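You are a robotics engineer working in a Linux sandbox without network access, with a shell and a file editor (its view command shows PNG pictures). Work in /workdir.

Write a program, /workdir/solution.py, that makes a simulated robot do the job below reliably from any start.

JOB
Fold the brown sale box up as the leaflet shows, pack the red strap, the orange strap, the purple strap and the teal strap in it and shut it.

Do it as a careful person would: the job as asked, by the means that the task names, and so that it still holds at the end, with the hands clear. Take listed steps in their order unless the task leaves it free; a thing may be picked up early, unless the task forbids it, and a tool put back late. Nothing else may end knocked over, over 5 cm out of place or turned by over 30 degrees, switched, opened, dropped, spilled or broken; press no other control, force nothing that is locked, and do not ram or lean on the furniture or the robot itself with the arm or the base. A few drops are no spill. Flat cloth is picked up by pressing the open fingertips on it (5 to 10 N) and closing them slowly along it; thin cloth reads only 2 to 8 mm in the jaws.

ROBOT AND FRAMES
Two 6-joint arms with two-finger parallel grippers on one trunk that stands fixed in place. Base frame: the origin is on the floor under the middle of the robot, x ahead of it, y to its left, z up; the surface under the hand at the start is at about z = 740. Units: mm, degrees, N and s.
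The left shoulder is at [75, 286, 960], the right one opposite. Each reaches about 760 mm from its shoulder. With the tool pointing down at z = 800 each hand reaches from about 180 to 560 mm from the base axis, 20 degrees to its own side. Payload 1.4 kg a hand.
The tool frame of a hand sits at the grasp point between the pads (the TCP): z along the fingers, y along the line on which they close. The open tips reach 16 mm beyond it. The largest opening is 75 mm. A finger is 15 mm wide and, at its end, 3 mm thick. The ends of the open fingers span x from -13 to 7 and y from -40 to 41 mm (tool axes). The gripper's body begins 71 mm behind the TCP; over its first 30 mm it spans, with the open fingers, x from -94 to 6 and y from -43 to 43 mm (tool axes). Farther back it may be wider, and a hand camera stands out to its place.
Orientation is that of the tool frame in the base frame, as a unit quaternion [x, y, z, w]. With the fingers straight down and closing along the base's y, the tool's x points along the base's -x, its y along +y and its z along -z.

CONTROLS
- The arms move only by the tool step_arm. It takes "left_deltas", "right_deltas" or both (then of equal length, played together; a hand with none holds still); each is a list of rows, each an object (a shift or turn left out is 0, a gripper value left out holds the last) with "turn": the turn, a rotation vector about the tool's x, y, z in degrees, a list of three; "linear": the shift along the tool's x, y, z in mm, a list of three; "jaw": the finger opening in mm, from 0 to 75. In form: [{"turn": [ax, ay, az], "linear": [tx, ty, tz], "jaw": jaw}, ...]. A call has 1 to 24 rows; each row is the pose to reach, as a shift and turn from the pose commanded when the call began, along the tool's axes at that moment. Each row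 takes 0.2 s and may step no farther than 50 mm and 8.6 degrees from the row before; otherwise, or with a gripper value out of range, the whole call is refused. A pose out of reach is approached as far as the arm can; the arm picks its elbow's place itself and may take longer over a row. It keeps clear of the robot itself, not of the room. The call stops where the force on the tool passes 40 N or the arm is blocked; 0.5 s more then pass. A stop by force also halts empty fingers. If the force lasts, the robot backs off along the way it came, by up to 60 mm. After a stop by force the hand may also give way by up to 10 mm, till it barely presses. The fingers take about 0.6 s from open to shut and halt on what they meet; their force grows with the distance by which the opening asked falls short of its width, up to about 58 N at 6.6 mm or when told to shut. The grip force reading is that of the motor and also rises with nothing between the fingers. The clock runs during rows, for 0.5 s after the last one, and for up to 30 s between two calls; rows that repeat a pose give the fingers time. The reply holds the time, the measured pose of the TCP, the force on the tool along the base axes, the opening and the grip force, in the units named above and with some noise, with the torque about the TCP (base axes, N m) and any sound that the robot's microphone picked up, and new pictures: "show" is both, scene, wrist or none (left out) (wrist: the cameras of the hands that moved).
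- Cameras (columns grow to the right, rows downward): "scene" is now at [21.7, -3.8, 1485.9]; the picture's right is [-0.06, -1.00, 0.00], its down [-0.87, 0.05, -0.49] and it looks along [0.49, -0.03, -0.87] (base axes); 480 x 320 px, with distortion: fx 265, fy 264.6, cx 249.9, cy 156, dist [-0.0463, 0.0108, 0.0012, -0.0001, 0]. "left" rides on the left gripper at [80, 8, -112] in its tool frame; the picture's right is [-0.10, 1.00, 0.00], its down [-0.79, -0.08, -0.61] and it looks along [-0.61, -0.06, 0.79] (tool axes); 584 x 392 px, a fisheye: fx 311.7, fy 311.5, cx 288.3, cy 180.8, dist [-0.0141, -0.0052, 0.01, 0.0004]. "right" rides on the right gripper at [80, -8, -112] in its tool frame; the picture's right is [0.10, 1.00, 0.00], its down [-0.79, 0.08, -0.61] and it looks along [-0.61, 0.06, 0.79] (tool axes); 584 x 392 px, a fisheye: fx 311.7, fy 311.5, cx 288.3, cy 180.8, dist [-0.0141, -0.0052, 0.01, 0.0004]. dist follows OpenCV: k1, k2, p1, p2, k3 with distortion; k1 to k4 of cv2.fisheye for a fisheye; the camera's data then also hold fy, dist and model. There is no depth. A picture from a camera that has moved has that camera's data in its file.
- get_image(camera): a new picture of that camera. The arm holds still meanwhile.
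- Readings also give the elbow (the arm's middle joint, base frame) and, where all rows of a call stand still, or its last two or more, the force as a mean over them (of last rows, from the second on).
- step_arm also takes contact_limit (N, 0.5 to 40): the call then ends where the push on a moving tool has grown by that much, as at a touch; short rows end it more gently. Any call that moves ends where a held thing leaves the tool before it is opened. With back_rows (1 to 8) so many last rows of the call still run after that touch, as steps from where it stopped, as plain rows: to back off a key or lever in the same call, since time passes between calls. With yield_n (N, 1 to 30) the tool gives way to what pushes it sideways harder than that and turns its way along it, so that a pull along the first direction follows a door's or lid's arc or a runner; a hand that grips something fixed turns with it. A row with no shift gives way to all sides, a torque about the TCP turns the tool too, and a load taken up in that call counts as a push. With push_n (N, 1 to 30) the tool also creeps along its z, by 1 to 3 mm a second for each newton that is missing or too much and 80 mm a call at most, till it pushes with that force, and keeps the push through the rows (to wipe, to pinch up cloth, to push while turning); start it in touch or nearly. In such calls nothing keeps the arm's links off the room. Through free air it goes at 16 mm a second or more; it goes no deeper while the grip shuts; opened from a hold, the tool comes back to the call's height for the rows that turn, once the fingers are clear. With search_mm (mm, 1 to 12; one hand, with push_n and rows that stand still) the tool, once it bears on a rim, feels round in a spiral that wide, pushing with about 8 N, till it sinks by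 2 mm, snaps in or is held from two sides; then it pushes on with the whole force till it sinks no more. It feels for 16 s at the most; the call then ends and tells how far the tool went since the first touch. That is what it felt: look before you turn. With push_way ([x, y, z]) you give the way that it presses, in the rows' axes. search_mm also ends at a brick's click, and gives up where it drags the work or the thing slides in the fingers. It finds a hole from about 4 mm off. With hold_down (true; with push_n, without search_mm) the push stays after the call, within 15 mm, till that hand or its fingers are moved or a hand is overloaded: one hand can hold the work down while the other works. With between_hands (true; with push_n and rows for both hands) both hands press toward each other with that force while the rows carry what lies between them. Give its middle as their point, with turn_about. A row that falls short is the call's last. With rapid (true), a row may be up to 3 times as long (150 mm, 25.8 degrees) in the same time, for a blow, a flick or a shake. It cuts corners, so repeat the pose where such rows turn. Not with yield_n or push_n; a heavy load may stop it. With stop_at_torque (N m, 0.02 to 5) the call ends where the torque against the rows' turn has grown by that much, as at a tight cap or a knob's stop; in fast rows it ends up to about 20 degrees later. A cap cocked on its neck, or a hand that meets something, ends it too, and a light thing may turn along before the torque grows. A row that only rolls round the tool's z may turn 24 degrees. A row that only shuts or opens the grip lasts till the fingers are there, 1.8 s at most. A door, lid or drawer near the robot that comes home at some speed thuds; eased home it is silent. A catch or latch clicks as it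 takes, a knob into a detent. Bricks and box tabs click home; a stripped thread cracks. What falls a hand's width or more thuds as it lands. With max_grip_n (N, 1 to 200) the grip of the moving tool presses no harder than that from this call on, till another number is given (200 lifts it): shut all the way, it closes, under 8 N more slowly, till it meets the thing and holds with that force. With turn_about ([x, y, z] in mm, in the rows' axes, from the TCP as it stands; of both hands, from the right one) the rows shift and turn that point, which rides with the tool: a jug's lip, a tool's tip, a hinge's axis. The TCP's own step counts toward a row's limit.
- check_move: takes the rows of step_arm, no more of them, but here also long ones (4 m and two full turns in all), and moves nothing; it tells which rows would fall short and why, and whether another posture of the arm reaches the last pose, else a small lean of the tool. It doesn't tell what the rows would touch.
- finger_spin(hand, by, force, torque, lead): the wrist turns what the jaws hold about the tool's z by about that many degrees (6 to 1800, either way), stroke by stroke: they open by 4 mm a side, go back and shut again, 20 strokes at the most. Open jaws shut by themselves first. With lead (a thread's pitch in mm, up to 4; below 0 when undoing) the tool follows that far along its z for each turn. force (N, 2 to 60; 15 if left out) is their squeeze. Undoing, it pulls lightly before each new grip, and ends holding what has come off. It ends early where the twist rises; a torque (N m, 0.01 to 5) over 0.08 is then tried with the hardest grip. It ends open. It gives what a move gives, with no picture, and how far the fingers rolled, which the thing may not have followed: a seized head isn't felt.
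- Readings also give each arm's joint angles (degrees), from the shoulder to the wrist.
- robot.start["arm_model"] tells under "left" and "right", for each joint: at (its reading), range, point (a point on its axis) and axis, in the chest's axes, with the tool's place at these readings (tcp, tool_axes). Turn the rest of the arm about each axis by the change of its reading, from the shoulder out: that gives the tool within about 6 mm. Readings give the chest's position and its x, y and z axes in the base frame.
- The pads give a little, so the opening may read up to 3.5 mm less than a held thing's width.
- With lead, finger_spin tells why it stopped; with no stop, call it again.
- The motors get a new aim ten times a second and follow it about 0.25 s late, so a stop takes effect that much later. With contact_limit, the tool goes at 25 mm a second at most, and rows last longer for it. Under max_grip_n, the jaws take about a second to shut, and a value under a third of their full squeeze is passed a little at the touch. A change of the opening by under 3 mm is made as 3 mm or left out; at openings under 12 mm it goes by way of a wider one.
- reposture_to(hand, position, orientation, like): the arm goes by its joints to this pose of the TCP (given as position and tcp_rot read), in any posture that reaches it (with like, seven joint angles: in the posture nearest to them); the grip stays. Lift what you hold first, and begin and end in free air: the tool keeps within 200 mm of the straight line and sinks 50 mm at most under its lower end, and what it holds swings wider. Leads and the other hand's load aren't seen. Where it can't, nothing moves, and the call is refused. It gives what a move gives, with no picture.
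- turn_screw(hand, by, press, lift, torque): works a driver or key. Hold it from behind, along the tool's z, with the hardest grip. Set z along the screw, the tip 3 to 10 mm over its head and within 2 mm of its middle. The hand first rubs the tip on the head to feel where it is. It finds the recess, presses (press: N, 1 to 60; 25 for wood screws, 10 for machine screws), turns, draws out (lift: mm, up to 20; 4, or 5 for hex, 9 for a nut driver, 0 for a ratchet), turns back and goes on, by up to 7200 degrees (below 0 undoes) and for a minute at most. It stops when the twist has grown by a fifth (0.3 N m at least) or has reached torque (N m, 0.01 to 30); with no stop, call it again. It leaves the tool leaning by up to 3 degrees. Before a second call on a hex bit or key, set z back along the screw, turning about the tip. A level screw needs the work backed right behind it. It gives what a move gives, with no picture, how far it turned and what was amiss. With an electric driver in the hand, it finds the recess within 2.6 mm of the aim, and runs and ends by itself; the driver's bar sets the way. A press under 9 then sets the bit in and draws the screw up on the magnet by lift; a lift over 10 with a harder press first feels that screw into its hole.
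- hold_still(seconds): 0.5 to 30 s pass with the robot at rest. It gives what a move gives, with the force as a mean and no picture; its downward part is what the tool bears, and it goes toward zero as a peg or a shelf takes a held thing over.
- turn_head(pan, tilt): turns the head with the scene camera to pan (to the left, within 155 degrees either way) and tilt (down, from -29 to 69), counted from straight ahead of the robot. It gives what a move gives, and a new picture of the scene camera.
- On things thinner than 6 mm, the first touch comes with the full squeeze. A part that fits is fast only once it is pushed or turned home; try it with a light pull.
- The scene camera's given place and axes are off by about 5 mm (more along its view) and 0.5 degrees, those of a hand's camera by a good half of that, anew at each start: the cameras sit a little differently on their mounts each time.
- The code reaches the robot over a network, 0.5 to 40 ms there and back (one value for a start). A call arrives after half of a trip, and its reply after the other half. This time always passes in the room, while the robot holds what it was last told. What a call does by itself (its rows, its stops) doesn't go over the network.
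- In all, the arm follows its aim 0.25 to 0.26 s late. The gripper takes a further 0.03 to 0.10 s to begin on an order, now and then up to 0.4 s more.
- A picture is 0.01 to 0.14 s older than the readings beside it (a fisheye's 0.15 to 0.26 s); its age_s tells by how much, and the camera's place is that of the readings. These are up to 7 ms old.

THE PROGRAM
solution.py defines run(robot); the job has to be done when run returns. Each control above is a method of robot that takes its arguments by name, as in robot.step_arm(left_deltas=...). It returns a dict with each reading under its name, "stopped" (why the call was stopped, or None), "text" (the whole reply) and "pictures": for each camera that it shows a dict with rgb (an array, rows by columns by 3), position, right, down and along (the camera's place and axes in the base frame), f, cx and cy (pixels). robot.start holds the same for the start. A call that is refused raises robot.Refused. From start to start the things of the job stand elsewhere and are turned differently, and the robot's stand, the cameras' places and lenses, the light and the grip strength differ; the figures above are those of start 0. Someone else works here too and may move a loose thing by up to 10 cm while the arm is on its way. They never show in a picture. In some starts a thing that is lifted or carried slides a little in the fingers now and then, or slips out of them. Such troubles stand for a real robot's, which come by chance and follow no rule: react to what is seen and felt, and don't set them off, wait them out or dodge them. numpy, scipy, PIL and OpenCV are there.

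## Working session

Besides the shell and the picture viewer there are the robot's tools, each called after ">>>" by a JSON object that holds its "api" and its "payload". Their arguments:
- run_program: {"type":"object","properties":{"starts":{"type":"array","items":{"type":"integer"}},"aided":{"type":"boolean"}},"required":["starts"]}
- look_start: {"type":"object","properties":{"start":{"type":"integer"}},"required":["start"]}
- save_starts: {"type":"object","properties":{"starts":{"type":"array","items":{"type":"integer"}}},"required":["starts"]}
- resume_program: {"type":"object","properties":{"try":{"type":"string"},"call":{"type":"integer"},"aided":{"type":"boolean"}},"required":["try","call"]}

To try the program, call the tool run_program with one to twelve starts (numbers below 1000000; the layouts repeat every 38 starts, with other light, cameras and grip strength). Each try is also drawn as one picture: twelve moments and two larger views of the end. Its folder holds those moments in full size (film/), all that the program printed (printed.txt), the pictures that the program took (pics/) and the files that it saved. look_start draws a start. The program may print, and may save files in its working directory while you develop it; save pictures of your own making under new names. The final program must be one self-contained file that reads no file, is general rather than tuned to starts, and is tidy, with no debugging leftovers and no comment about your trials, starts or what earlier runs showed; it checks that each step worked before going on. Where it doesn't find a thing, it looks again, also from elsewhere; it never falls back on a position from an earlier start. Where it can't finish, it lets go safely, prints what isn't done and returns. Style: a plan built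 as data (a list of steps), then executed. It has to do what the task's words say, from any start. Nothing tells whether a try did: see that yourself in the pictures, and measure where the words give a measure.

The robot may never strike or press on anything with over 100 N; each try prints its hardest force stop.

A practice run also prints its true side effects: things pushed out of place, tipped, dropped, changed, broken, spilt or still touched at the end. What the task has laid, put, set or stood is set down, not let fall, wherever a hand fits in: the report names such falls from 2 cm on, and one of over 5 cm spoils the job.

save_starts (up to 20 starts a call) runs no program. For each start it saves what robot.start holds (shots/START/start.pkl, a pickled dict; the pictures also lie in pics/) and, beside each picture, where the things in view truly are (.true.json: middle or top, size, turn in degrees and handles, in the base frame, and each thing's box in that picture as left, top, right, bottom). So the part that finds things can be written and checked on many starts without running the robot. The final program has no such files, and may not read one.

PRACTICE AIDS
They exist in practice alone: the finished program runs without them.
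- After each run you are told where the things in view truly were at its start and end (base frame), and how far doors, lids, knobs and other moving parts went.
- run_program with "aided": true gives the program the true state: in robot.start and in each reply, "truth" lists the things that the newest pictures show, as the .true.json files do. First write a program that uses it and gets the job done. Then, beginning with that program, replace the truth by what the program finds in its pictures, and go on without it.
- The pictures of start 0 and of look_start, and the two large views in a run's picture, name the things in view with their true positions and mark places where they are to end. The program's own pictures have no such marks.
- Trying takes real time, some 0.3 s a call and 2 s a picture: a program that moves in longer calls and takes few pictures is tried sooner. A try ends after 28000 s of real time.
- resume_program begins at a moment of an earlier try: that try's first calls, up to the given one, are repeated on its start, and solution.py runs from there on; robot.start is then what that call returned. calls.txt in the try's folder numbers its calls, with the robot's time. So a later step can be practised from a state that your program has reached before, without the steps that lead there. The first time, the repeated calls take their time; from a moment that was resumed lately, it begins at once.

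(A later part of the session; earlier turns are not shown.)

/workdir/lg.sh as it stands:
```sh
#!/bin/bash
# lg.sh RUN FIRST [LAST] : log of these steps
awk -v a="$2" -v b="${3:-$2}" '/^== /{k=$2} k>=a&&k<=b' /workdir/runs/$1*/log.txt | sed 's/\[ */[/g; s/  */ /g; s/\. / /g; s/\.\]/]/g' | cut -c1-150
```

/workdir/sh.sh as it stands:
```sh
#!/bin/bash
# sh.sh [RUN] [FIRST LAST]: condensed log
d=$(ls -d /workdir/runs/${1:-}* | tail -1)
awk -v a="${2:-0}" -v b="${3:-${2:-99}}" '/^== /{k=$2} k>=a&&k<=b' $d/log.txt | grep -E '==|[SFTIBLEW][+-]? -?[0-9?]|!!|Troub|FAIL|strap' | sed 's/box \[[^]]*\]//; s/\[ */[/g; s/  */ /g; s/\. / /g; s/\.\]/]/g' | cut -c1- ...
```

>>> {"api": "run_program", "payload": {"starts": [10,23,24,20,17,35], "aided": true}}

```text
start 10: the program ran to its end; ended at 1219 s after 579 calls; force stops 1, the hardest at 40 N; side effects: none; picture: runs/112_start10/film.png
truly, at the start (base frame, mm): brown sale box middle [486.0, -52.0, 741.0], turned -178.0 degrees; red strap middle [370.0, 278.0, 750.0], turned -118.0 degrees; brown sale box inside top [486.0, -54.0, 743.0], turned -178.0 degrees; orange strap middle [595.0, 251.0, 750.0], turned 139.0 degrees; purple strap middle [395.0, -474.0, 750.0], turned 54.0 degrees; teal strap middle [559.0, -474.0, 750.0], turned -100.0 degrees; brown sale box right lid wing middle [396.0, -275.0, 741.0], turned to 0.0 degrees (shut 90.0, open 0.0); brown sale box right back ear middle [383.0, -165.0, 741.0], turned to 0.0 degrees (shut 90.0, open 0.0); brown sale box right front ear middle [377.0, 58.0, 741.0], turned to -0.0 degrees (shut 90.0, open 0.0); brown sale box right side middle [380.0, -55.0, 741.0], turned to 0.0 degrees (shut 90.0, open 0.0); brown sale box lid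 middle [492.0, -269.0, 741.0], turned to 0.0 degrees (shut 90.0, open 0.0); brown sale box back wall middle [489.0, -163.0, 741.0], turned to -0.0 degrees (shut 90.0, open 0.0); brown sale box front wall middle [483.0, 59.0, 741.0], turned to -0.0 degrees (shut 90.0, open 0.0); brown sale box wall top middle [482.0, 87.0, 741.0], turned to -0.0 degrees (shut 90.0, open 0.0); brown sale box lid flap middle [495.0, -370.0, 741.0], turned to 0.0 degrees (shut 90.0, open 0.0); brown sale box inner wall middle [481.0, 115.0, 741.0], turned to 0.0 degrees (shut 90.0, open 0.0)
truly, at the end (base frame, mm): brown sale box middle [426.0, 31.0, 741.0], turned -179.0 degrees; red strap middle [451.0, 60.0, 753.0], turned -159.0 degrees; brown sale box inside top [426.0, 29.0, 743.0], turned -179.0 degrees; orange strap middle [389.0, 62.0, 753.0], turned 101.0 degrees; purple strap middle [453.0, -1.0, 753.0], turned 128.0 degrees; teal strap middle [388.0, -8.0, 753.0], turned -34.0 degrees; brown sale box wall top middle [425.0, 114.0, 791.0], turned to 90.1 degrees (shut 90.0, open 0.0); brown sale box front wall middle [424.0, 117.0, 766.0], turned to 89.4 degrees (shut 90.0, open 0.0); brown sale box inner wall middle [425.0, 110.0, 766.0], turned to 89.0 degrees (shut 90.0, open 0.0); brown sale box lid flap middle [425.0, 104.0, 764.0], turned to 97.8 degrees (shut 90.0, open 0.0); brown sale box right back ear middle [373.0, -52.0, 766.0], turned to 92.9 degrees (shut 90.0, open 0.0); brown sale box back wall middle [427.0, -56.0, 766.0], turned to 90.5 degrees (shut 90.0, open 0.0); brown sale box right side middle [344.0, 30.0, 766.0], turned to 89.6 degrees (shut 90.0, open 0.0); brown sale box right lid wing middle [348.0, 27.0, 768.0], turned to 87.8 degrees (shut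 90.0, open 0.0); brown sale box lid middle [426.0, 26.0, 787.0], turned to 92.0 degrees (shut 90.0, open 0.0); brown sale box left back ear middle [481.0, -50.0, 766.0], turned to 94.2 degrees (shut 90.0, open 0.0)
truly, parts that move: brown sale box right lid wing turns from 90 (shut) to 0 (open) degrees: 0 at the start, 0 to 95.5 on the way, 87.8 at the end; brown sale box right back ear turns from 90 (shut) to 0 (open) degrees: 0 at the start, -47 to 172 on the way, 92.9 at the end; brown sale box right front ear turns from 90 (shut) to 0 (open) degrees: -0 at the start, -46.7 to 169.9 on the way, 89.6 at the end; brown sale box right side turns from 90 (shut) to 0 (open) degrees: 0 at the start, 0 to 154.5 on the way, 89.6 at the end; brown sale box lid turns from 90 (shut) to 0 (open) degrees: 0 at the start, -0.9 to 92 on the way, 92 at the end; brown sale box back wall turns from 90 (shut) to 0 (open) degrees: -0 at the start, -0.2 to 90.6 on the way, 90.5 at the end; brown sale box front wall turns from 90 (shut) to 0 (open) degrees: -0 at the start, -0.1 to 91.4 on the way, 89.4 at the end; brown sale box wall top turns from 90 (shut) to 0 (open) degrees: -0 at the start, -0 to 97.1 on the way, 90.1 at the end
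Trouble in "fold the far side up": stopped in row 2 (left hand): the force on the tool passed its limit at 40 N (the readings are from after the stop); the commanded pose is now the measured one
Trouble in "crease the near wing": right hand out of reach, approached as far as the arm can: row 13 (row 13: the arm would meet the robot's body; short by 5.0 mm and 0.0 degrees)

start 23: the program ran to its end; ended at 1096 s after 526 calls; force stops 1, the hardest at 40 N; side effects: none; picture: runs/112_start23/film.png
truly, at the start (base frame, mm): brown sale box middle [454.0, 123.0, 741.0], turned -37.0 degrees; red strap middle [352.0, 371.0, 750.0], turned 55.0 degrees; brown sale box inside top [455.0, 124.0, 743.0], turned -37.0 degrees; orange strap middle [461.0, 497.0, 750.0], turned -4.0 degrees; purple strap middle [516.0, -174.0, 750.0], turned 142.0 degrees; teal strap middle [620.0, -283.0, 750.0], turned -39.0 degrees; brown sale box left back ear middle [436.0, 275.0, 741.0], turned to 0.0 degrees (shut 90.0, open 0.0); brown sale box left side middle [369.0, 187.0, 741.0], turned to 0.0 degrees (shut 90.0, open 0.0); blue cable middle [420.0, -505.0, 743.0]; brown sale box left lid wing middle [509.0, 357.0, 741.0], turned to 0.0 degrees (shut 90.0, open 0.0); brown sale box back wall middle [521.0, 212.0, 741.0], turned to -0.0 degrees (shut 90.0, open 0.0); brown sale box left front ear middle [302.0, 96.0, 741.0], turned to -0.0 degrees (shut 90.0, open 0.0); red cable middle [417.0, -594.0, 743.0]; brown sale box lid middle [584.0, 297.0, 741.0], turned to 0.0 degrees (shut 90.0, open 0.0); blue plug middle [515.0, -482.0, 747.0], turned -90.0 degrees; blue plug middle [521.0, -527.0, 747.0], turned -90.0 degrees
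truly, at the end (base frame, mm): brown sale box middle [397.0, -96.0, 741.0], turned 2.0 degrees; red strap middle [426.0, -68.0, 753.0], turned -6.0 degrees; brown sale box inside top [397.0, -94.0, 743.0], turned 2.0 degrees; orange strap middle [367.0, -66.0, 753.0], turned -75.0 degrees; purple strap middle [425.0, -124.0, 753.0], turned 173.0 degrees; teal strap middle [532.0, -389.0, 750.0], turned -51.0 degrees; blue plug middle [515.0, -482.0, 747.0], turned -90.0 degrees; blue plug middle [521.0, -527.0, 747.0], turned -90.0 degrees; blue cable middle [420.0, -505.0, 743.0]; red plug middle [519.0, -572.0, 745.0], turned -90.0 degrees; red plug middle [511.0, -617.0, 745.0], turned -90.0 degrees; red cable middle [417.0, -594.0, 743.0]; brown sale box lid flap middle [391.0, 144.0, 890.0], turned to 88.7 degrees (shut 90.0, open 0.0); brown sale box front wall middle [400.0, -182.0, 766.0], turned to 89.4 degrees (shut 90.0, open 0.0); brown sale box wall top middle [399.0, -179.0, 791.0], turned to 86.2 degrees (shut 90.0, open 0.0); brown sale box inner wall middle [399.0, -175.0, 767.0], turned to 93.0 degrees (shut 90.0, open 0.0)
truly, parts that move: brown sale box left back ear turns from 90 (shut) to 0 (open) degrees: 0 at the start, -34.1 to 172 on the way, 92.6 at the end; brown sale box left side turns from 90 (shut) to 0 (open) degrees: 0 at the start, 0 to 150.8 on the way, 89 at the end; brown sale box left lid wing turns from 90 (shut) to 0 (open) degrees: 0 at the start, 0 to 98.5 on the way, 49.1 at the end; brown sale box back wall turns from 90 (shut) to 0 (open) degrees: -0 at the start, -0.1 to 39.3 on the way, 38.9 at the end; brown sale box left front ear turns from 90 (shut) to 0 (open) degrees: -0 at the start, -33.7 to 165.5 on the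 way, 89.6 at the end; brown sale box lid turns from 90 (shut) to 0 (open) degrees: 0 at the start, -1.3 to 9.2 on the way, -0.2 at the end; brown sale box front wall turns from 90 (shut) to 0 (open) degrees: -0 at the start, -0.1 to 90.8 on the way, 89.4 at the end; brown sale box right back ear turns from 90 (shut) to 0 (open) degrees: 0 at the start, -34.5 to 162.3 on the way, 86.7 at the end
Trouble in "roll the front wall over the ears and lock it": the inner wall does not go down
Trouble in "pack the teal strap": the teal strap is not in the fingers
Trouble in "pack the teal strap": the teal strap is not in the fingers
Trouble in "pack the teal strap": stopped in row 4 (right hand): the force on the tool passed its limit at 40 N (the readings are from after the stop); the commanded pose is now the measured one
Trouble in "pack the teal strap": the teal strap is not in the fingers
FAILED 20 pack the teal strap

start 24: the program ran to its end; ended at 214 s after 95 calls; force stops 0; side effects: none; picture: runs/112_start24/film.png
truly, at the start (base frame, mm): brown sale box middle [487.0, 45.0, 741.0], turned -11.0 degrees; red strap middle [723.0, 442.0, 750.0], turned -10.0 degrees; brown sale box inside top [487.0, 47.0, 743.0], turned -11.0 degrees; orange strap middle [560.0, 458.0, 750.0], turned 11.0 degrees; purple strap middle [464.0, -203.0, 750.0], turned 115.0 degrees; teal strap middle [616.0, -372.0, 750.0], turned 121.0 degrees; brown sale box left back ear middle [403.0, 173.0, 741.0], turned to 0.0 degrees (shut 90.0, open 0.0); brown sale box left side middle [382.0, 65.0, 741.0], turned to 0.0 degrees (shut 90.0, open 0.0); brown sale box left lid wing middle [433.0, 280.0, 741.0], turned to 0.0 degrees (shut 90.0, open 0.0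); brown sale box back wall middle [507.0, 155.0, 741.0], turned to -0.0 degrees (shut 90.0, open 0.0); brown sale box left front ear middle [362.0, -46.0, 741.0], turned to -0.0 degrees (shut 90.0, open 0.0); brown sale box lid middle [527.0, 259.0, 741.0], turned to 0.0 degrees (shut 90.0, open 0.0); brown sale box inner wall middle [456.0, -119.0, 741.0], turned to 0.0 degrees (shut 90.0, open 0.0); brown sale box wall top middle [461.0, -92.0, 741.0], turned to -0.0 degrees (shut 90.0, open 0.0); brown sale box front wall middle [466.0, -64.0, 741.0], turned to -0.0 degrees (shut 90.0, open 0.0); brown sale box right back ear middle [611.0, 135.0, 741.0], turned to 0.0 degrees (shut 90.0, open 0.0)
truly, at the end (base frame, mm): brown sale box middle [487.0, 45.0, 741.0], turned -11.0 degrees; red strap middle [723.0, 442.0, 750.0], turned -10.0 degrees; brown sale box inside top [487.0, 47.0, 743.0], turned -11.0 degrees; orange strap middle [560.0, 458.0, 750.0], turned 11.0 degrees; purple strap middle [464.0, -203.0, 750.0], turned 115.0 degrees; teal strap middle [616.0, -372.0, 750.0], turned 121.0 degrees; brown sale box lid flap middle [545.0, 358.0, 741.0], turned to 0.0 degrees (shut 90.0, open 0.0); brown sale box right lid wing middle [622.0, 244.0, 741.0], turned to 0.0 degrees (shut 90.0, open 0.0); brown sale box lid middle [527.0, 259.0, 741.0], turned to 0.0 degrees (shut 90.0, open 0.0); brown sale box left lid wing middle [433.0, 280.0, 741.0], turned to 0.0 degrees (shut 90.0, open 0.0); brown sale box right back ear middle [611.0, 135.0, 741.0], turned to 0.0 degrees (shut 90.0, open 0.0); brown sale box back wall middle [507.0, 155.0, 741.0], turned to -0.0 degrees (shut 90.0, open 0.0); brown sale box inner wall middle [456.0, -119.0, 741.0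], turned to 0.0 degrees (shut 90.0, open 0.0); brown sale box left back ear middle [403.0, 173.0, 741.0], turned to 0.0 degrees (shut 90.0, open 0.0); brown sale box left front ear middle [362.0, -46.0, 741.0], turned to -0.0 degrees (shut 90.0, open 0.0); blue cable middle [469.0, -555.0, 743.0]
truly, parts that move: brown sale box left back ear turns from 90 (shut) to 0 (open) degrees: 0 at the start, 0 to 0 on the way, 0 at the end; brown sale box left side turns from 90 (shut) to 0 (open) degrees: 0 at the start, 0 to 0 on the way, 0 at the end; brown sale box left lid wing turns from 90 (shut) to 0 (open) degrees: 0 at the start, 0 to 0 on the way, 0 at the end; brown sale box back wall turns from 90 (shut) to 0 (open) degrees: -0 at the start, -0 to -0 on the way, -0 at the end; brown sale box left front ear turns from 90 (shut) to 0 (open) degrees: -0 at the start, -0 to -0 on the way, -0 at the end; brown sale box lid turns from 90 (shut) to 0 (open) degrees: 0 at the start, 0 to 0 on the way, 0 at the end; brown sale box inner wall turns from 90 (shut) to 0 (open) degrees: 0 at the start, 0 to 0 on the way, 0 at the end; brown sale box wall top turns from 90 (shut) to 0 (open) degrees: -0 at the start, -0 to -0 on the way, -0 at the end
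Trouble in "move the straps out of the way": the red strap is not where it was
Trouble in "move the straps out of the way": the red strap is not where it was
Trouble in "move the straps out of the way": the red strap is not where it was
Trouble in "move the straps out of the way": the red strap is not where it was
FAILED 1 move the straps out of the way

start 20: the program ran to its end; ended at 74 s after 44 calls; force stops 0; side effects: none; picture: runs/112_start20/film.png
truly, at the start (base frame, mm): brown sale box middle [457.0, -46.0, 741.0], turned -20.0 degrees; red strap middle [448.0, 363.0, 750.0], turned 138.0 degrees; brown sale box inside top [458.0, -44.0, 743.0], turned -20.0 degrees; orange strap middle [757.0, 245.0, 750.0], turned -19.0 degrees; purple strap middle [382.0, -309.0, 750.0], turned -39.0 degrees; teal strap middle [638.0, -192.0, 750.0], turned -96.0 degrees; brown sale box left back ear middle [395.0, 94.0, 741.0], turned to 0.0 degrees (shut 90.0, open 0.0); brown sale box left side middle [357.0, -10.0, 741.0], turned to 0.0 degrees (shut 90.0, open 0.0); brown sale box left lid wing middle [441.0, 194.0, 741.0], turned to 0.0 degrees (shut 90.0, open 0.0); brown sale box back wall middle [495.0, 59.0, 741.0], turned to -0.0 degrees (shut 90.0, open 0.0); brown sale box lid middle [530.0, 159.0, 741.0], turned to 0.0 degrees (shut 90.0, open 0.0); blue cable middle [420.0, -555.0, 743.0]; brown sale box left front ear middle [320.0, -116.0, 741.0], turned to -0.0 degrees (shut 90.0, open 0.0); red cable middle [417.0, -644.0, 743.0]; brown sale box front wall middle [420.0, -151.0, 741.0], turned to -0.0 degrees (shut 90.0, open 0.0); brown sale box lid flap middle [565.0, 254.0, 741.0], turned to 0.0 degrees (shut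 90.0, open 0.0)
truly, at the end (base frame, mm): brown sale box middle [457.0, -46.0, 741.0], turned -20.0 degrees; red strap middle [448.0, 363.0, 750.0], turned 138.0 degrees; brown sale box inside top [458.0, -44.0, 743.0], turned -20.0 degrees; orange strap middle [757.0, 245.0, 750.0], turned -19.0 degrees; purple strap middle [382.0, -309.0, 750.0], turned -39.0 degrees; teal strap middle [638.0, -192.0, 750.0], turned -96.0 degrees; brown sale box inner wall middle [401.0, -203.0, 741.0], turned to 0.0 degrees (shut 90.0, open 0.0); brown sale box left lid wing middle [441.0, 194.0, 741.0], turned to 0.0 degrees (shut 90.0, open 0.0); brown sale box left front ear middle [320.0, -116.0, 741.0], turned to -0.0 degrees (shut 90.0, open 0.0); brown sale box wall top middle [410.0, -177.0, 741.0], turned to -0.0 degrees (shut 90.0, open 0.0); brown sale box front wall middle [420.0, -151.0, 741.0], turned to -0.0 degrees (shut 90.0, open 0.0); blue cable middle [420.0, -555.0, 743.0]; brown sale box left back ear middle [395.0, 94.0, 741.0], turned to 0.0 degrees (shut 90.0, open 0.0); brown sale box right front ear middle [519.0, -188.0, 741.0], turned to -0.0 degrees (shut 90.0, open 0.0); brown sale box lid flap middle [565.0, 254.0, 741.0], turned to 0.0 degrees (shut 90.0, open 0.0); blue plug middle [515.0, -532.0, 747.0], turned -90.0 degrees
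truly, parts that move: brown sale box left back ear turns from 90 (shut) to 0 (open) degrees: 0 at the start, 0 to 0 on the way, 0 at the end; brown sale box left side turns from 90 (shut) to 0 (open) degrees: 0 at the start, 0 to 0 on the way, 0 at the end; brown sale box left lid wing turns from 90 (shut) to 0 (open) degrees: 0 at the start, 0 to 0 on the way, 0 at the end; brown sale box back wall turns from 90 (shut) to 0 (open) degrees: -0 at the start, -0 to -0 on the way, -0 at the end; brown sale box lid turns from 90 (shut) to 0 (open) degrees: 0 at the start, 0 to 0 on the way, 0 at the end; brown sale box left front ear turns from 90 (shut) to 0 (open) degrees: -0 at the start, -0 to -0 on the way, -0 at the end; brown sale box front wall turns from 90 (shut) to 0 (open) degrees: -0 at the start, -0 to -0 on the way, -0 at the end; brown sale box lid flap turns from 90 (shut) to 0 (open) degrees: 0 at the start, 0 to 0 on the way, 0 at the end
Trouble in "move the straps out of the way": the left hand does not reach that far
Trouble in "move the straps out of the way": the left hand does not reach that far
Trouble in "move the straps out of the way": the left hand does not reach that far
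Trouble in "move the straps out of the way": the left hand does not reach that far
FAILED 1 move the straps out of the way

start 17: the program ran to its end; ended at 1126 s after 529 calls; force stops 0; side effects: none; picture: runs/112_start17/film.png
truly, at the start (base frame, mm): brown sale box middle [501.0, 134.0, 741.0], turned -164.0 degrees; red strap middle [417.0, 419.0, 750.0], turned -169.0 degrees; brown sale box inside top [502.0, 132.0, 743.0], turned -164.0 degrees; orange strap middle [476.0, 519.0, 750.0], turned 162.0 degrees; purple strap middle [387.0, -116.0, 750.0], turned -96.0 degrees; teal strap middle [512.0, -293.0, 750.0], turned 137.0 degrees; brown sale box right front ear middle [369.0, 214.0, 741.0], turned to -0.0 degrees (shut 90.0, open 0.0); blue cable middle [420.0, -505.0, 743.0]; brown sale box right side middle [399.0, 105.0, 741.0], turned to 0.0 degrees (shut 90.0, open 0.0); brown sale box wall top middle [464.0, 268.0, 741.0], turned to -0.0 degrees (shut 90.0, open 0.0); brown sale box front wall middle [471.0, 241.0, 741.0], turned to -0.0 degrees (shut 90.0, open 0.0); brown sale box inner wall middle [456.0, 295.0, 741.0], turned to 0.0 degrees (shut 90.0, open 0.0); blue plug middle [515.0, -482.0, 747.0], turned -90.0 degrees; red cable middle [417.0, -594.0, 743.0]; blue plug middle [521.0, -527.0, 747.0], turned -90.0 degrees; brown sale box right back ear middle [429.0, -1.0, 741.0], turned to 0.0 degrees (shut 90.0, open 0.0)
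truly, at the end (base frame, mm): brown sale box middle [419.0, 82.0, 741.0], turned -178.0 degrees; red strap middle [443.0, 114.0, 753.0], turned 126.0 degrees; brown sale box inside top [419.0, 81.0, 743.0], turned -178.0 degrees; orange strap middle [381.0, 116.0, 753.0], turned 95.0 degrees; purple strap middle [449.0, 54.0, 753.0], turned -80.0 degrees; teal strap middle [388.0, 49.0, 753.0], turned -177.0 degrees; brown sale box wall top middle [416.0, 166.0, 790.0], turned to 91.4 degrees (shut 90.0, open 0.0); brown sale box front wall middle [416.0, 169.0, 766.0], turned to 89.4 degrees (shut 90.0, open 0.0); brown sale box inner wall middle [416.0, 162.0, 766.0], turned to 87.8 degrees (shut 90.0, open 0.0); brown sale box lid flap middle [416.0, 158.0, 764.0], turned to 91.4 degrees (shut 90.0, open 0.0); blue cable middle [420.0, -505.0, 743.0]; brown sale box right side middle [337.0, 80.0, 766.0], turned to 89.4 degrees (shut 90.0, open 0.0); brown sale box right lid wing middle [341.0, 78.0, 768.0], turned to 87.8 degrees (shut 90.0, open 0.0); brown sale box lid middle [419.0, 78.0, 787.0], turned to 91.9 degrees (shut 90.0, open 0.0); blue plug middle [515.0, -482.0, 747.0], turned -90.0 degrees; red cable middle [417.0, -594.0, 743.0]
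truly, parts that move: brown sale box right front ear turns from 90 (shut) to 0 (open) degrees: -0 at the start, -32.1 to 166.1 on the way, 89.6 at the end; brown sale box right side turns from 90 (shut) to 0 (open) degrees: 0 at the start, 0 to 150.4 on the way, 89.4 at the end; brown sale box wall top turns from 90 (shut) to 0 (open) degrees: -0 at the start, -0 to 97.2 on the way, 91.4 at the end; brown sale box front wall turns from 90 (shut) to 0 (open) degrees: -0 at the start, -0.2 to 90.6 on the way, 89.4 at the end; brown sale box inner wall turns from 90 (shut) to 0 (open) degrees: 0 at the start, 0 to 109.7 on the way, 87.8 at the end; brown sale box right back ear turns from 90 (shut) to 0 (open) degrees: 0 at the start, -32.4 to 172 on the way, 93.6 at the end; brown sale box right lid wing turns from 90 (shut) to 0 (open) degrees: 0 at the start, 0 to 102.1 on the way, 87.8 at the end; brown sale box left front ear turns from 90 (shut) to 0 (open) degrees: -0 at the start, -31.4 to 162.4 on the way, 89.6 at the end
Trouble in "roll the front wall over the ears and lock it": the inner wall does not go down
Trouble in "pack the orange strap": the orange strap is not in the fingers
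Trouble in "shut the lid": the flap does not go in
Trouble in "shut the lid": the flap does not go in
Trouble in "shut the lid": the flap does not go in

start 35: the program ran to its end; ended at 1149 s after 549 calls; force stops 0; side effects: none; picture: runs/112_start35/film.png
truly, at the start (base frame, mm): brown sale box middle [359.0, -207.0, 741.0], turned -24.0 degrees; red strap middle [407.0, 330.0, 750.0], turned -36.0 degrees; brown sale box inside top [359.0, -205.0, 743.0], turned -24.0 degrees; orange strap middle [370.0, 227.0, 750.0], turned 174.0 degrees; purple strap middle [328.0, -476.0, 750.0], turned 69.0 degrees; teal strap middle [503.0, -508.0, 750.0], turned -18.0 degrees; brown sale box left lid wing middle [361.0, 34.0, 741.0], turned to 0.0 degrees (shut 90.0, open 0.0); brown sale box left back ear middle [307.0, -62.0, 741.0], turned to 0.0 degrees (shut 90.0, open 0.0); brown sale box front wall middle [313.0, -308.0, 741.0], turned to -0.0 degrees (shut 90.0, open 0.0); brown sale box lid middle [447.0, -8.0, 741.0], turned to 0.0 degrees (shut 90.0, open 0.0); brown sale box wall top middle [302.0, -334.0, 741.0], turned to -0.0 degrees (shut 90.0, open 0.0); brown sale box left front ear middle [216.0, -266.0, 741.0], turned to -0.0 degrees (shut 90.0, open 0.0); brown sale box back wall middle [404.0, -105.0, 741.0], turned to -0.0 degrees (shut 90.0, open 0.0); brown sale box inner wall middle [291.0, -359.0, 741.0], turned to 0.0 degrees (shut 90.0, open 0.0); brown sale box left side middle [262.0, -163.0, 741.0], turned to 0.0 degrees (shut 90.0, open 0.0); brown sale box lid flap middle [489.0, 84.0, 741.0], turned to 0.0 degrees (shut 90.0, open 0.0)
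truly, at the end (base frame, mm): brown sale box middle [410.0, -128.0, 741.0], turned 1.0 degrees; red strap middle [437.0, -98.0, 753.0], turned -85.0 degrees; brown sale box inside top [410.0, -126.0, 743.0], turned 1.0 degrees; orange strap middle [377.0, -98.0, 753.0], turned 130.0 degrees; purple strap middle [438.0, -156.0, 753.0], turned 150.0 degrees; brown sale box front wall middle [412.0, -215.0, 766.0], turned to 89.4 degrees (shut 90.0, open 0.0); brown sale box left front ear middle [359.0, -213.0, 766.0], turned to 89.6 degrees (shut 90.0, open 0.0); brown sale box inner wall middle [412.0, -208.0, 767.0], turned to 91.6 degrees (shut 90.0, open 0.0); brown sale box wall top middle [412.0, -212.0, 791.0], turned to 87.6 degrees (shut 90.0, open 0.0); brown sale box lid flap middle [412.0, -202.0, 818.0], turned to 89.5 degrees (shut 90.0, open 0.0); brown sale box left side middle [328.0, -130.0, 766.0], turned to 89.1 degrees (shut 90.0, open 0.0); brown sale box left lid wing middle [332.0, -129.0, 796.0], turned to 87.3 degrees (shut 90.0, open 0.0); brown sale box lid middle [410.0, -118.0, 814.0], turned to 75.0 degrees (shut 90.0, open 0.0); brown sale box right side middle [492.0, -126.0, 766.0], turned to 89.1 degrees (shut 90.0, open 0.0); brown sale box right lid wing middle [486.0, -125.0, 797.0], turned to 94.7 degrees (shut 90.0, open 0.0); brown sale box left back ear middle [354.0, -48.0, 766.0], turned to 93.1 degrees (shut 90.0, open 0.0)
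truly, parts that move: brown sale box left lid wing turns from 90 (shut) to 0 (open) degrees: 0 at the start, 0 to 98.1 on the way, 87.3 at the end; brown sale box left back ear turns from 90 (shut) to 0 (open) degrees: 0 at the start, -41.5 to 172 on the way, 93.1 at the end; brown sale box front wall turns from 90 (shut) to 0 (open) degrees: -0 at the start, -0.1 to 90.9 on the way, 89.4 at the end; brown sale box lid turns from 90 (shut) to 0 (open) degrees: 0 at the start, -1.9 to 75.3 on the way, 75 at the end; brown sale box wall top turns from 90 (shut) to 0 (open) degrees: -0 at the start, -0 to 97 on the way, 87.6 at the end; brown sale box left front ear turns from 90 (shut) to 0 (open) degrees: -0 at the start, -41.1 to 166.2 on the way, 89.6 at the end; brown sale box back wall turns from 90 (shut) to 0 (open) degrees: -0 at the start, -0.1 to 90.2 on the way, 88.6 at the end; brown sale box inner wall turns from 90 (shut) to 0 (open) degrees: 0 at the start, 0 to 110.3 on the way, 91.6 at the end
Trouble in "roll the front wall over the ears and lock it": the inner wall does not go down
Trouble in "pack the orange strap": left hand out of reach, approached as far as the arm can: row 2 (row 2: the arm can't take that pose from this posture; short by 3.0 mm and 0.0 degrees)
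Trouble in "pack the orange strap": the orange strap is not in the fingers
Trouble in "pack the teal strap": the right hand does not reach that far
Trouble in "shut the lid": the flap does not go in
Trouble in "shut the lid": the hand does not bear on the box by the rim
Trouble in "shut the lid": the lid has sprung open
Trouble in "shut the lid": the hand does not bear on the box by the rim
FAILED 21 shut the lid
```

```bash
cd /workdir; ./lg.sh 112_start23 20 | cut -c1-125 | head -40; echo; ./lg.sh 112_start35 18 20 | cut -c1-125 | grep -v ' v[0-9]' | head -40; echo;  ./lg.sh 112_start17 18 | cut -c1-125 | head -20
```

```text
== 20 pack the teal strap | call 486 t1020 
 strap teal r [539.1 -383.1] ([532.0, -389.0, 750.0], 0)
Trouble in "pack the teal strap": the teal strap is not in the fingers
 v71 s 0.99 box [394.4 -89.7 3 ] err [-2.6 6.3 1 ] 
 strap teal s [533.8 -378 ] ([532.0, -389.0, 750.0], 0)
 strap teal r [538.7 -383.1] ([532.0, -389.0, 750.0], 0)
Trouble in "pack the teal strap": the teal strap is not in the fingers
 v72 s 0.99 box [394.4 -90 3 ] err [-2.6 6 1 ] 
 strap teal s [533.7 -377.9] ([532.0, -389.0, 750.0], 0)
 strap teal r [538.6 -383 ] ([532.0, -389.0, 750.0], 0)
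 !! stop 513 stopped in row 4 (right hand): the force on the tool passed its limit at 40 r [532.7, -389.9, 791.2] F[0.2, 0.3,
Trouble in "pack the teal strap": stopped in row 4 (right hand): the force on the tool passed its limit at 40 N (the readings
 v73 s 1.00 box [394.3 -90 3 ] err [-2.7 6 1 ] 
 strap teal r [539 -383] ([532.0, -389.0, 750.0], 0)
Trouble in "pack the teal strap": the teal strap is not in the fingers
FAILED 20 pack the teal strap

== 18 pack the orange strap | call 418 t897 
 !! left hand OOR: row 2 (row 2: the arm can't take that pose from this posture; short by 3.0 mm and 0.0 degrees)
Trouble in "pack the orange strap": left hand out of reach, approached as far as the arm can: row 2 (row 2: the arm can't tak
 strap orange l [487.5 277.7] ([499.0, 267.0, 750.0], 0)
Trouble in "pack the orange strap": the orange strap is not in the fingers
 strap orange s [499.3 342.1] ([513.0, 336.0, 750.0], 0)
 strap orange l [499.4 348 ] ([513.0, 336.0, 750.0], 0)
 strap orange l [374.9 -93.8] ([366.0, -93.0, 753.0], 0)
== 19 pack the purple strap | call 449 t953 
 strap purple r [337.8 -476.9] ([328.0, -476.0, 750.0], 0)
 strap purple r [336.6 -475.6] ([328.0, -476.0, 750.0], 0)
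 strap purple r [432.1 -143.7] ([430.0, -152.0, 753.0], 0)
== 20 pack the teal strap | call 468 t986 
 strap teal r [517.5 -505.3] ([503.0, -508.0, 750.0], 0)
Trouble in "pack the teal strap": the right hand does not reach that far
 strap teal r [517.6 -505.7] ([503.0, -508.0, 750.0], 0)
 strap teal r [372 -150.7] ([367.0, -159.0, 753.0], 0)

== 18 pack the orange strap | call 393 t848 
 strap orange l [481.7 521.7] ([476.0, 519.0, 750.0], 0)
Trouble in "pack the orange strap": the orange strap is not in the fingers
 !! stop 402 stopped in row 3 (left hand): the arm was blocked; the commanded pose is no l [472.3, 512.5, 800.0] F[-0.1, 0.1,
 v61 s 0.99 box [405.7 83.5 -1 ] err [-3.3 -1.5 -1 ] | off: T 90(84) I 90(96)
 strap orange s None ([488.0, 500.0, 750.0], 0)
 strap orange l [491.2 499.1] ([488.0, 500.0, 750.0], 0)
 strap orange l [493.2 501.4] ([488.0, 500.0, 750.0], 0)
 v62 l 0.77 box [403.7 82 -0.2] err [-5.3 -3 -0.2] | off: T 90(84) I 90(96)
 v63 l 0.90 box [403.9 82.2 -0.5] err [-5.1 -2.8 -0.5] | off: T 90(84) I 90(96)
 strap orange l [371.7 113.3] ([373.0, 118.0, 753.0], 0)
```

```bash
cd /workdir; ./lg.sh 112_start35 21 | cut -c1-135 | head -48; echo;  ./lg.sh 112_start17 21 | cut -c1-135 | head -44
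```

```text
== 21 shut the lid | call 490 t1023 
 v72 r 0.93 box [401.9 -119.7 1.8] err [-0.1 4.3 0.8] 
 496 r d[-2.3 -2.1 -3.1] F[-3 0 22] w75 g0 
 500 l d[0.5 5 -4.4] F[1 2 2] w62 g1 W- 50 L 24
 501 l d[-2.5 5.3 -7.2] F[-7 5 -0] w62 g2 W- 82 L 27
 502 l d[-0.6 11.5 -9.7] F[-4 6 -1] w62 g1 W- 87 L 38
 503 l d[-0.7 15 -11.5] F[-5 5 -0] w62 g1 L 48
 504 l d[-0.3 18.1 -13.1] F[-5 6 0] w62 g1 L 56
 505 l d[-0.4 19.2 -12.5] F[-5 6 1] w62 g2 W- 89 L 64
 506 l d[0.8 1 -2 ] F[-6 6 -1] w62 g0 W- 87 L 62
 507 l d[2.2 2.6 11.5] F[-4 7 3] w62 g0 L 71 FL 96
Trouble in "shut the lid": the flap does not go in
 v73 s 1.00/1.00 box [403.6 -119 1.6] err [-0.4 6 1.6] B 93(38) L 73(75) 
 v74 r 0.94 box [402.7 -117.1 1.9] err [-1.3 7.9 1.9] | off: B 92(38)
 519 r d[-26.9 -29.9 -46.1] F[1 -0 -0] w75 g0 box+0+5+0° 
Trouble in "shut the lid": the hand does not bear on the box by the rim
 v75 s 0.99 box [403.9 -113.2 2.7] err [-0.1 5.8 1.7] | off: B 92(38)
 v76 r 0.76 box [402.5 -110.6 3.1] err [-1.5 8.4 2.1] | off: B 92(38)
 527 r d[-2.7 -0.9 -0.5] F[-0 -0 1] w75 g0 box+0+3+0° FL 91
 530 r d[-2.3 -7.8 -8 ] F[-4 -2 18] w75 g0 box+0+3+0° FL 90
 532 l d[0.6 3.9 7.4] F[-3 5 4] w62 g0 box+0+3+0° L 73
 534 r d[-1.3 -1.3 1.9] F[-3 3 -1] w75 g0 box+3+0+0° L 75 FL 92
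 536 l d[2.3 -10.4 25.8] F[0 1 16] w62 g0 box+7-12+0° 
 537 l d[-6.7 -0.5 -6.9] F[-0 1 -4] w62 g0 box+6-12+0° B 90 FL 90
 v77 s 0.91/1.00 box [409.8 -125.2 2.9] err [-0.2 5.8 1.9] B 92(90) L 75(75) 
Trouble in "shut the lid": the lid has sprung open
 v78 s 1.00 box [410 -125.3 3 ] err [-0 5.7 2 ] 
 v79 r 0.96 box [410.2 -125.4 2.5] err [0.2 5.6 1.5] 
 546 r d[0.3 -1.3 -1.9] F[1 0 2] w75 g0 box+0+3+0° FL 91
 549 r d[-28.6 -28.1 -48.3] F[1 -2 1] w75 g0 box+0+3+0° B 89 FL 90
Trouble in "shut the lid": the hand does not bear on the box by the rim
FAILED 21 shut the lid

== 21 shut the lid | call 458 t960 
 v68 l 0.78 box [410.4 81.4 -0.2] err [-3.6 -0.6 -0.2] | off: T 90(84) I 90(96)
 464 l d[-0.3 -3.1 -2.8] F[1 1 20] w75 g0 
 468 r d[2.2 5.6 -2.9] F[1 2 2] w62 g0 L 24
 469 r d[-0.5 2.7 -4.8] F[-6 4 -0] w63 g2 W- 83 L 27
 470 r d[1.1 9.3 -7.6] F[-3 3 1] w62 g1 W- 88 L 39
 471 r d[1.1 12.3 -11 ] F[-4 5 1] w62 g2 L 48
 472 r d[1.6 15.1 -11 ] F[-5 6 2] w63 g2 W- 90 L 56
 473 r d[1.3 16.2 -10.3] F[-5 6 0] w63 g2 L 63
 474 r d[-1.7 0.4 -0.7] F[-7 5 -1] w62 g0 W- 87 L 61
 475 r d[-0.7 1.4 10.5] F[-4 6 4] w62 g0 L 71 FL 96
Trouble in "shut the lid": the flap does not go in
 v69 s 0.99/0.99 box [413.1 78.5 -0.2] err [-2.9 -2.5 -1.2] B 94(37) L 71(74) | off: T 90(84) I 90(95)
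 v70 l 0.89 box [411.8 74.1 -0.8] err [-4.2 -6.9 -1.8] | off: T 90(84) I 90(95) B 94(37)
 486 l d[-2.7 -0.2 -1.7] F[1 0 1] w75 g0 L 69
 489 l d[-1.9 -2.7 -3.3] F[1 1 19] w75 g0 T 85
 491 r d[0.5 -0.9 10.6] F[-4 5 3] w63 g0 T 89 I 90 L 71 FL 106
 492 r d[0.3 0.5 19.2] F[-3 6 8] w63 g0 T 90 I 89
Trouble in "shut the lid": the flap does not go in
 v71 s 0.85/0.99 box [414.4 80.2 -0.1] err [-2.6 -1.8 -2.1] B 83(37) L 67(65) 
 v72 l 0.68 box [413.6 80.4 0.7] err [-3.4 -1.6 -1.3] | off: B 82(37)
 504 l d[-1.6 -2 -3.2] F[1 0 20] w75 g0 
 506 r d[-0.9 -1.1 12.3] F[-5 5 5] w63 g0 L 72 FL 99
 507 r d[-0.9 -1.1 21.5] F[-4 6 8] w63 g0 FL 100
Trouble in "shut the lid": the flap does not go in
 v73 s 0.89/1.00 box [415.4 80.8 0.1] err [-3.6 -1.2 -1.9] B 83(37) L 69(66) 
 v74 l 0.73 box [414.9 80.8 1.2] err [-4.1 -1.2 -0.8] | off: B 83(37)
 519 l d[-3 -2.2 -3.2] F[1 0 20] w75 g0 
 521 r d[0.1 -2.5 4.8] F[-2 3 2] w62 g0 L 76 FL 102
 522 r d[-0.2 -2.8 5 ] F[-3 2 2] w63 g0 L 81
 523 l d[-0.8 -0.2 -0.5] F[-2 1 -2] w75 g0 FL 94
 525 r d[-6.7 2.8 -7.4] F[-1 -0 8] w63 g0 L 92 FL 91
 v75 s 0.99/0.99 box [414.7 80.5 1.2] err [-4.3 -1.5 -0.8] B 89(37) L 90(92) 
```

```bash
cd /workdir; for s in 23 17 35; do ./lg.sh 112_start$s 12 | cut -c1-100 | awk '/Trouble/{print;exit} NR>8'; done; ./lg.sh 112_start24 1 | head -12; ./lg.sh 112_start20 0 1 | grep -v ' v' | head
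```

```text
 270 r d[-3 12 2.7] F[2 -1 8] w0 g11 FE- 98 T 51 I 44 FE+ 98
 271 r d[-3 8.5 5.2] F[-1 -0 -4] w0 g11 FE- 89 F 79 T 28 I 27 FE+ 89
 272 r d[-1.8 9.1 11.4] F[0 -1 7] w44 g0 F 58 T 53 I 48
 273 r d[-0.4 5.1 14.1] F[1 -4 10] w49 g0 FE- 90 F 54 T 69
 274 r d[-0.5 6.3 18.2] F[2 -2 9] w50 g0 S- 90 FE- 96 F 58 T 71 FE+ 94
 275 r d[-0.4 5 17.2] F[-2 -1 10] w45 g0 I 46
 276 r d[-0.4 4.1 17.4] F[-4 -1 11] w41 g0 T 73
 277 r d[-0.7 3.6 19.4] F[-4 -2 16] w36 g0 F 60 I 44
 278 r d[-0.9 3.2 27.3] F[-3 -1 20] w33 g0 
 279 r d[-0.7 3.5 35.2] F[-3 -1 22] w26 g0 FE- 94 FE+ 92
Trouble in "roll the front wall over the ears and lock it": the inner wall does not go down
 230 l d[-1.8 6 2.9] F[0 0 0] w0 g7 FE- 89 T 34 F 75 I 24 FE+ 88
 231 l d[-1.9 7.6 8.3] F[-0 -3 5] w44 g0 T 66 F 49 I 42
 232 l d[-1.1 5.2 12 ] F[-1 -3 10] w50 g0 FE- 92 T 78 FE+ 91
 233 l d[-0.4 3.8 16 ] F[3 -5 9] w50 g0 I 40
 234 l d[0 2 14.8] F[-1 -2 10] w44 g0 S- 89 T 80 I 39
 235 l d[-0.5 1.1 15.6] F[-3 -2 10] w41 g0 F 51
 236 l d[-0.4 -0.6 17.2] F[-4 -2 15] w36 g0 
 237 l d[-0.4 -0.8 24.8] F[-3 -2 19] w32 g0 T 82 I 37
 238 l d[-0.2 1.2 32.8] F[-3 -1 21] w28 g0 S+ 90
Trouble in "roll the front wall over the ears and lock it": the inner wall does not go down
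 238 r d[-2.5 13.1 0.4] F[1 -2 8] w0 g9 T 60 FE- 99 FE+ 99
 239 r d[-0.6 9.1 5.1] F[3 -1 -2] w0 g9 F 77 T 33 FE- 89 I 25 FE+ 89
 240 r d[-1.1 9.4 10.5] F[-0 -1 7] w44 g0 F 52 T 62 I 44
 241 r d[0 6.7 13.1] F[1 -4 12] w48 g0 T 75 FE- 91 FE+ 90
 242 r d[0.5 5.3 17 ] F[2 -4 9] w49 g0 
 243 r d[0.2 3.3 16.2] F[1 -2 12] w44 g0 T 76 I 42
 244 r d[0.3 2.7 17.1] F[-2 -1 10] w41 g0 
 245 r d[0.1 2.2 19 ] F[-2 -2 15] w36 g0 
 246 r d[0.1 2.1 26.6] F[-3 -2 20] w33 g0 
 247 r d[-0 2.1 34.8] F[-2 -1 23] w26 g1 FE- 90
Trouble in "roll the front wall over the ears and lock it": the inner wall does not go down
== 1 move the straps out of the way | call 23 t41 edge 370.0 end 517.0 work [455 -90 0]
 strap red l None ([723.0, 442.0, 750.0], 0)
 strap red s [748.8 417.7] ([723.0, 442.0, 750.0], 0)
 strap red l None ([723.0, 442.0, 750.0], 0)
 strap red s [749 417.7] ([723.0, 442.0, 750.0], 0)
 strap red l None ([723.0, 442.0, 750.0], 0)
 strap red s [748.9 417.6] ([723.0, 442.0, 750.0], 0)
 strap red l None ([723.0, 442.0, 750.0], 0)
Trouble in "move the straps out of the way": the red strap is not where it was
 v7 s 0.99 box [497.8 27.2 -12.4] err [10.8 -17.8 -1.4] 
 strap red s [749.3 417.5] ([723.0, 442.0, 750.0], 0)
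 strap red l None ([723.0, 442.0, 750.0], 0)
== 0 find the box and the straps | call 0 t0 
 strap red s [457.9 347.3] ([448.0, 363.0, 750.0], 0)
 strap orange s [770.3 230.2] ([757.0, 245.0, 750.0], 0)
 strap purple s [394.4 -324.9] ([382.0, -309.0, 750.0], 0)
 strap teal s [653.5 -208.5] ([638.0, -192.0, 750.0], 0)
== 1 move the straps out of the way | call 23 t41 edge 313.0 end 496.0 work [398 -90 0]
 strap orange l [775.2 246.3] ([757.0, 245.0, 750.0], 0)
 strap orange l [795.6 248.7] ([757.0, 245.0, 750.0], 0)
 strap orange l [773.1 249.7] ([757.0, 245.0, 750.0], 0)
 strap orange l [786.7 244.8] ([757.0, 245.0, 750.0], 0)
```

```bash
cd /workdir; for s in 10 23 17 35; do echo start $s; ./sh.sh 112_start$s 3 15 | awk '/^== /{k=$2; printf "\n%s: ",k} k<6||k>12{ if($0~/^ v/){for(i=1;i<=NF;i++) if($i~/^(S[+-]|T|FL|W[+-])$/ && $(i+1)~/\(/ && p!=1){printf "%s ",$(i+1); break}} else if($0~/stop|Troub/) printf "! "; else if ($0~/ w[1-6][0-9] /){match($0,/ w[0-9]+ /); printf "[%s]",substr($0,RSTART+2,2)} }' | grep -vE '^([6-9]|1[0-2]):'; done; ./lg.sh 112_start10 3 | grep -B6 -A1 stop | head -12
```

```text
start 10

3: 2(0) [64][55]29(26) [33]53(51) ! ! 57(51) 54(51) [58][20]! [18]78(75) 89(84) 
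4: 89(84) [64]17(20) [53]29(31) [45]45(47) [58][20][20]74(76) 80(84) 84(87) 85(89) 88(91) 
5: [69][54]9(2) [66][59]19(3) 
13: [67][44]3(8) [66][42]32(34) [59][15][13]85(88) [33][30]94(98) 
14: [62][40]2(2) [60][40]23(22) [36]41(41) [60][16][12]85(86) [31][32]98(97) 
15: ! [62][44]-1(3) [46]29(30) [40]46(47) 
start 23

3: [64][48]2(0) [62][54]26(26) [36]55(54) 80(82) 85(86) 88(88) 
4: [68][61]23(23) [48]43(43) [58][20][18]75(77) 84(85) 87(88) 
5: [62]20(1) 
13: [68][50]32(36) [60][15][13]87(89) 
14: [52][36]4(1) [58][39]4(3) [60][49]34(33) [15][13]79(80) [31][31]94(95) 
15: [67][54]34(33) [41]51(49) 
start 17

3: [67][58]27(29) [36]57(56) 80(81) 86(86) 88(88) 
4: [63]23(25) [46]44(46) [60][22][20]76(76) 84(84) 87(87) 
5: [63]20(2) 
13: 90(84) [67][44]3(9) [69][46]47(48) [60][20]91(92) 
14: 90(84) [63][42]22(23) [29]59(59) [25][26]94(96) 
15: 90(84) [56]34(35) [41]50(51) 
start 35

3: [65][56]29(28) [33]57(56) 82(82) 85(87) 88(89) 
4: [66][58]24(25) [47]45(46) [58][22][19]76(78) 75(84) 76(88) 88(90) 
5: [63]20(2) 
13: [69][51]35(37) [60][16][11]88(89) 
14: [57][38]7(0) [64][38]13(15) [36]58(56) [25][25]94(95) 
15: [68][45]6(4) [63][53]31(31) [39]49(48) 
 v14 l 0.98/1.00 box [395.9 26.5 -1.5] err [-5.1 -4.5 -1.5] S+ 29(26) 
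 83 l d[-0.3 0 -5.2] F[-1 -1 27] w75 g0 
 84 l d[-0.5 2.1 -4.2] F[1 -1 25] w65 g11 
 85 l d[-2.6 -0.9 -6.3] F[10 2 19] w33 g0 S+ 105
 86 l d[4.4 -4.7 0.3] F[-1 -1 -2] w75 g0 S+ 51
 v15 l 1.00/1.00 box [394.9 26.8 -1.3] err [-6.1 -4.2 -1.3] S+ 53(51) 
 !! stop 94 stopped in row 2 (left hand): the force on the tool passed its limit at 40 l [482.7, 58.6, 759.5] F[-0.4, 0.2, 0.3]
Trouble in "fold the far side up": stopped in row 2 (left hand): the force on the tool passed its limit at 40 N (the readings are from after the stop)
 v16 s 0.98/0.99 box [393.8 25.9 -1.5] err [-6.2 -5.1 -1.5] S+ 57(51) 
 v17 r 0.99 box [392.5 26.6 -1.6] err [-7.5 -4.4 -1.6] 
 107 r d[-5.3 3.1 -4 ] F[1 1 16] w74 g0 
 v18 l 1.00/1.00 box [393.7 25.9 -1.8] err [-6.3 -5.1 -1.8] S+ 54(51) 
```

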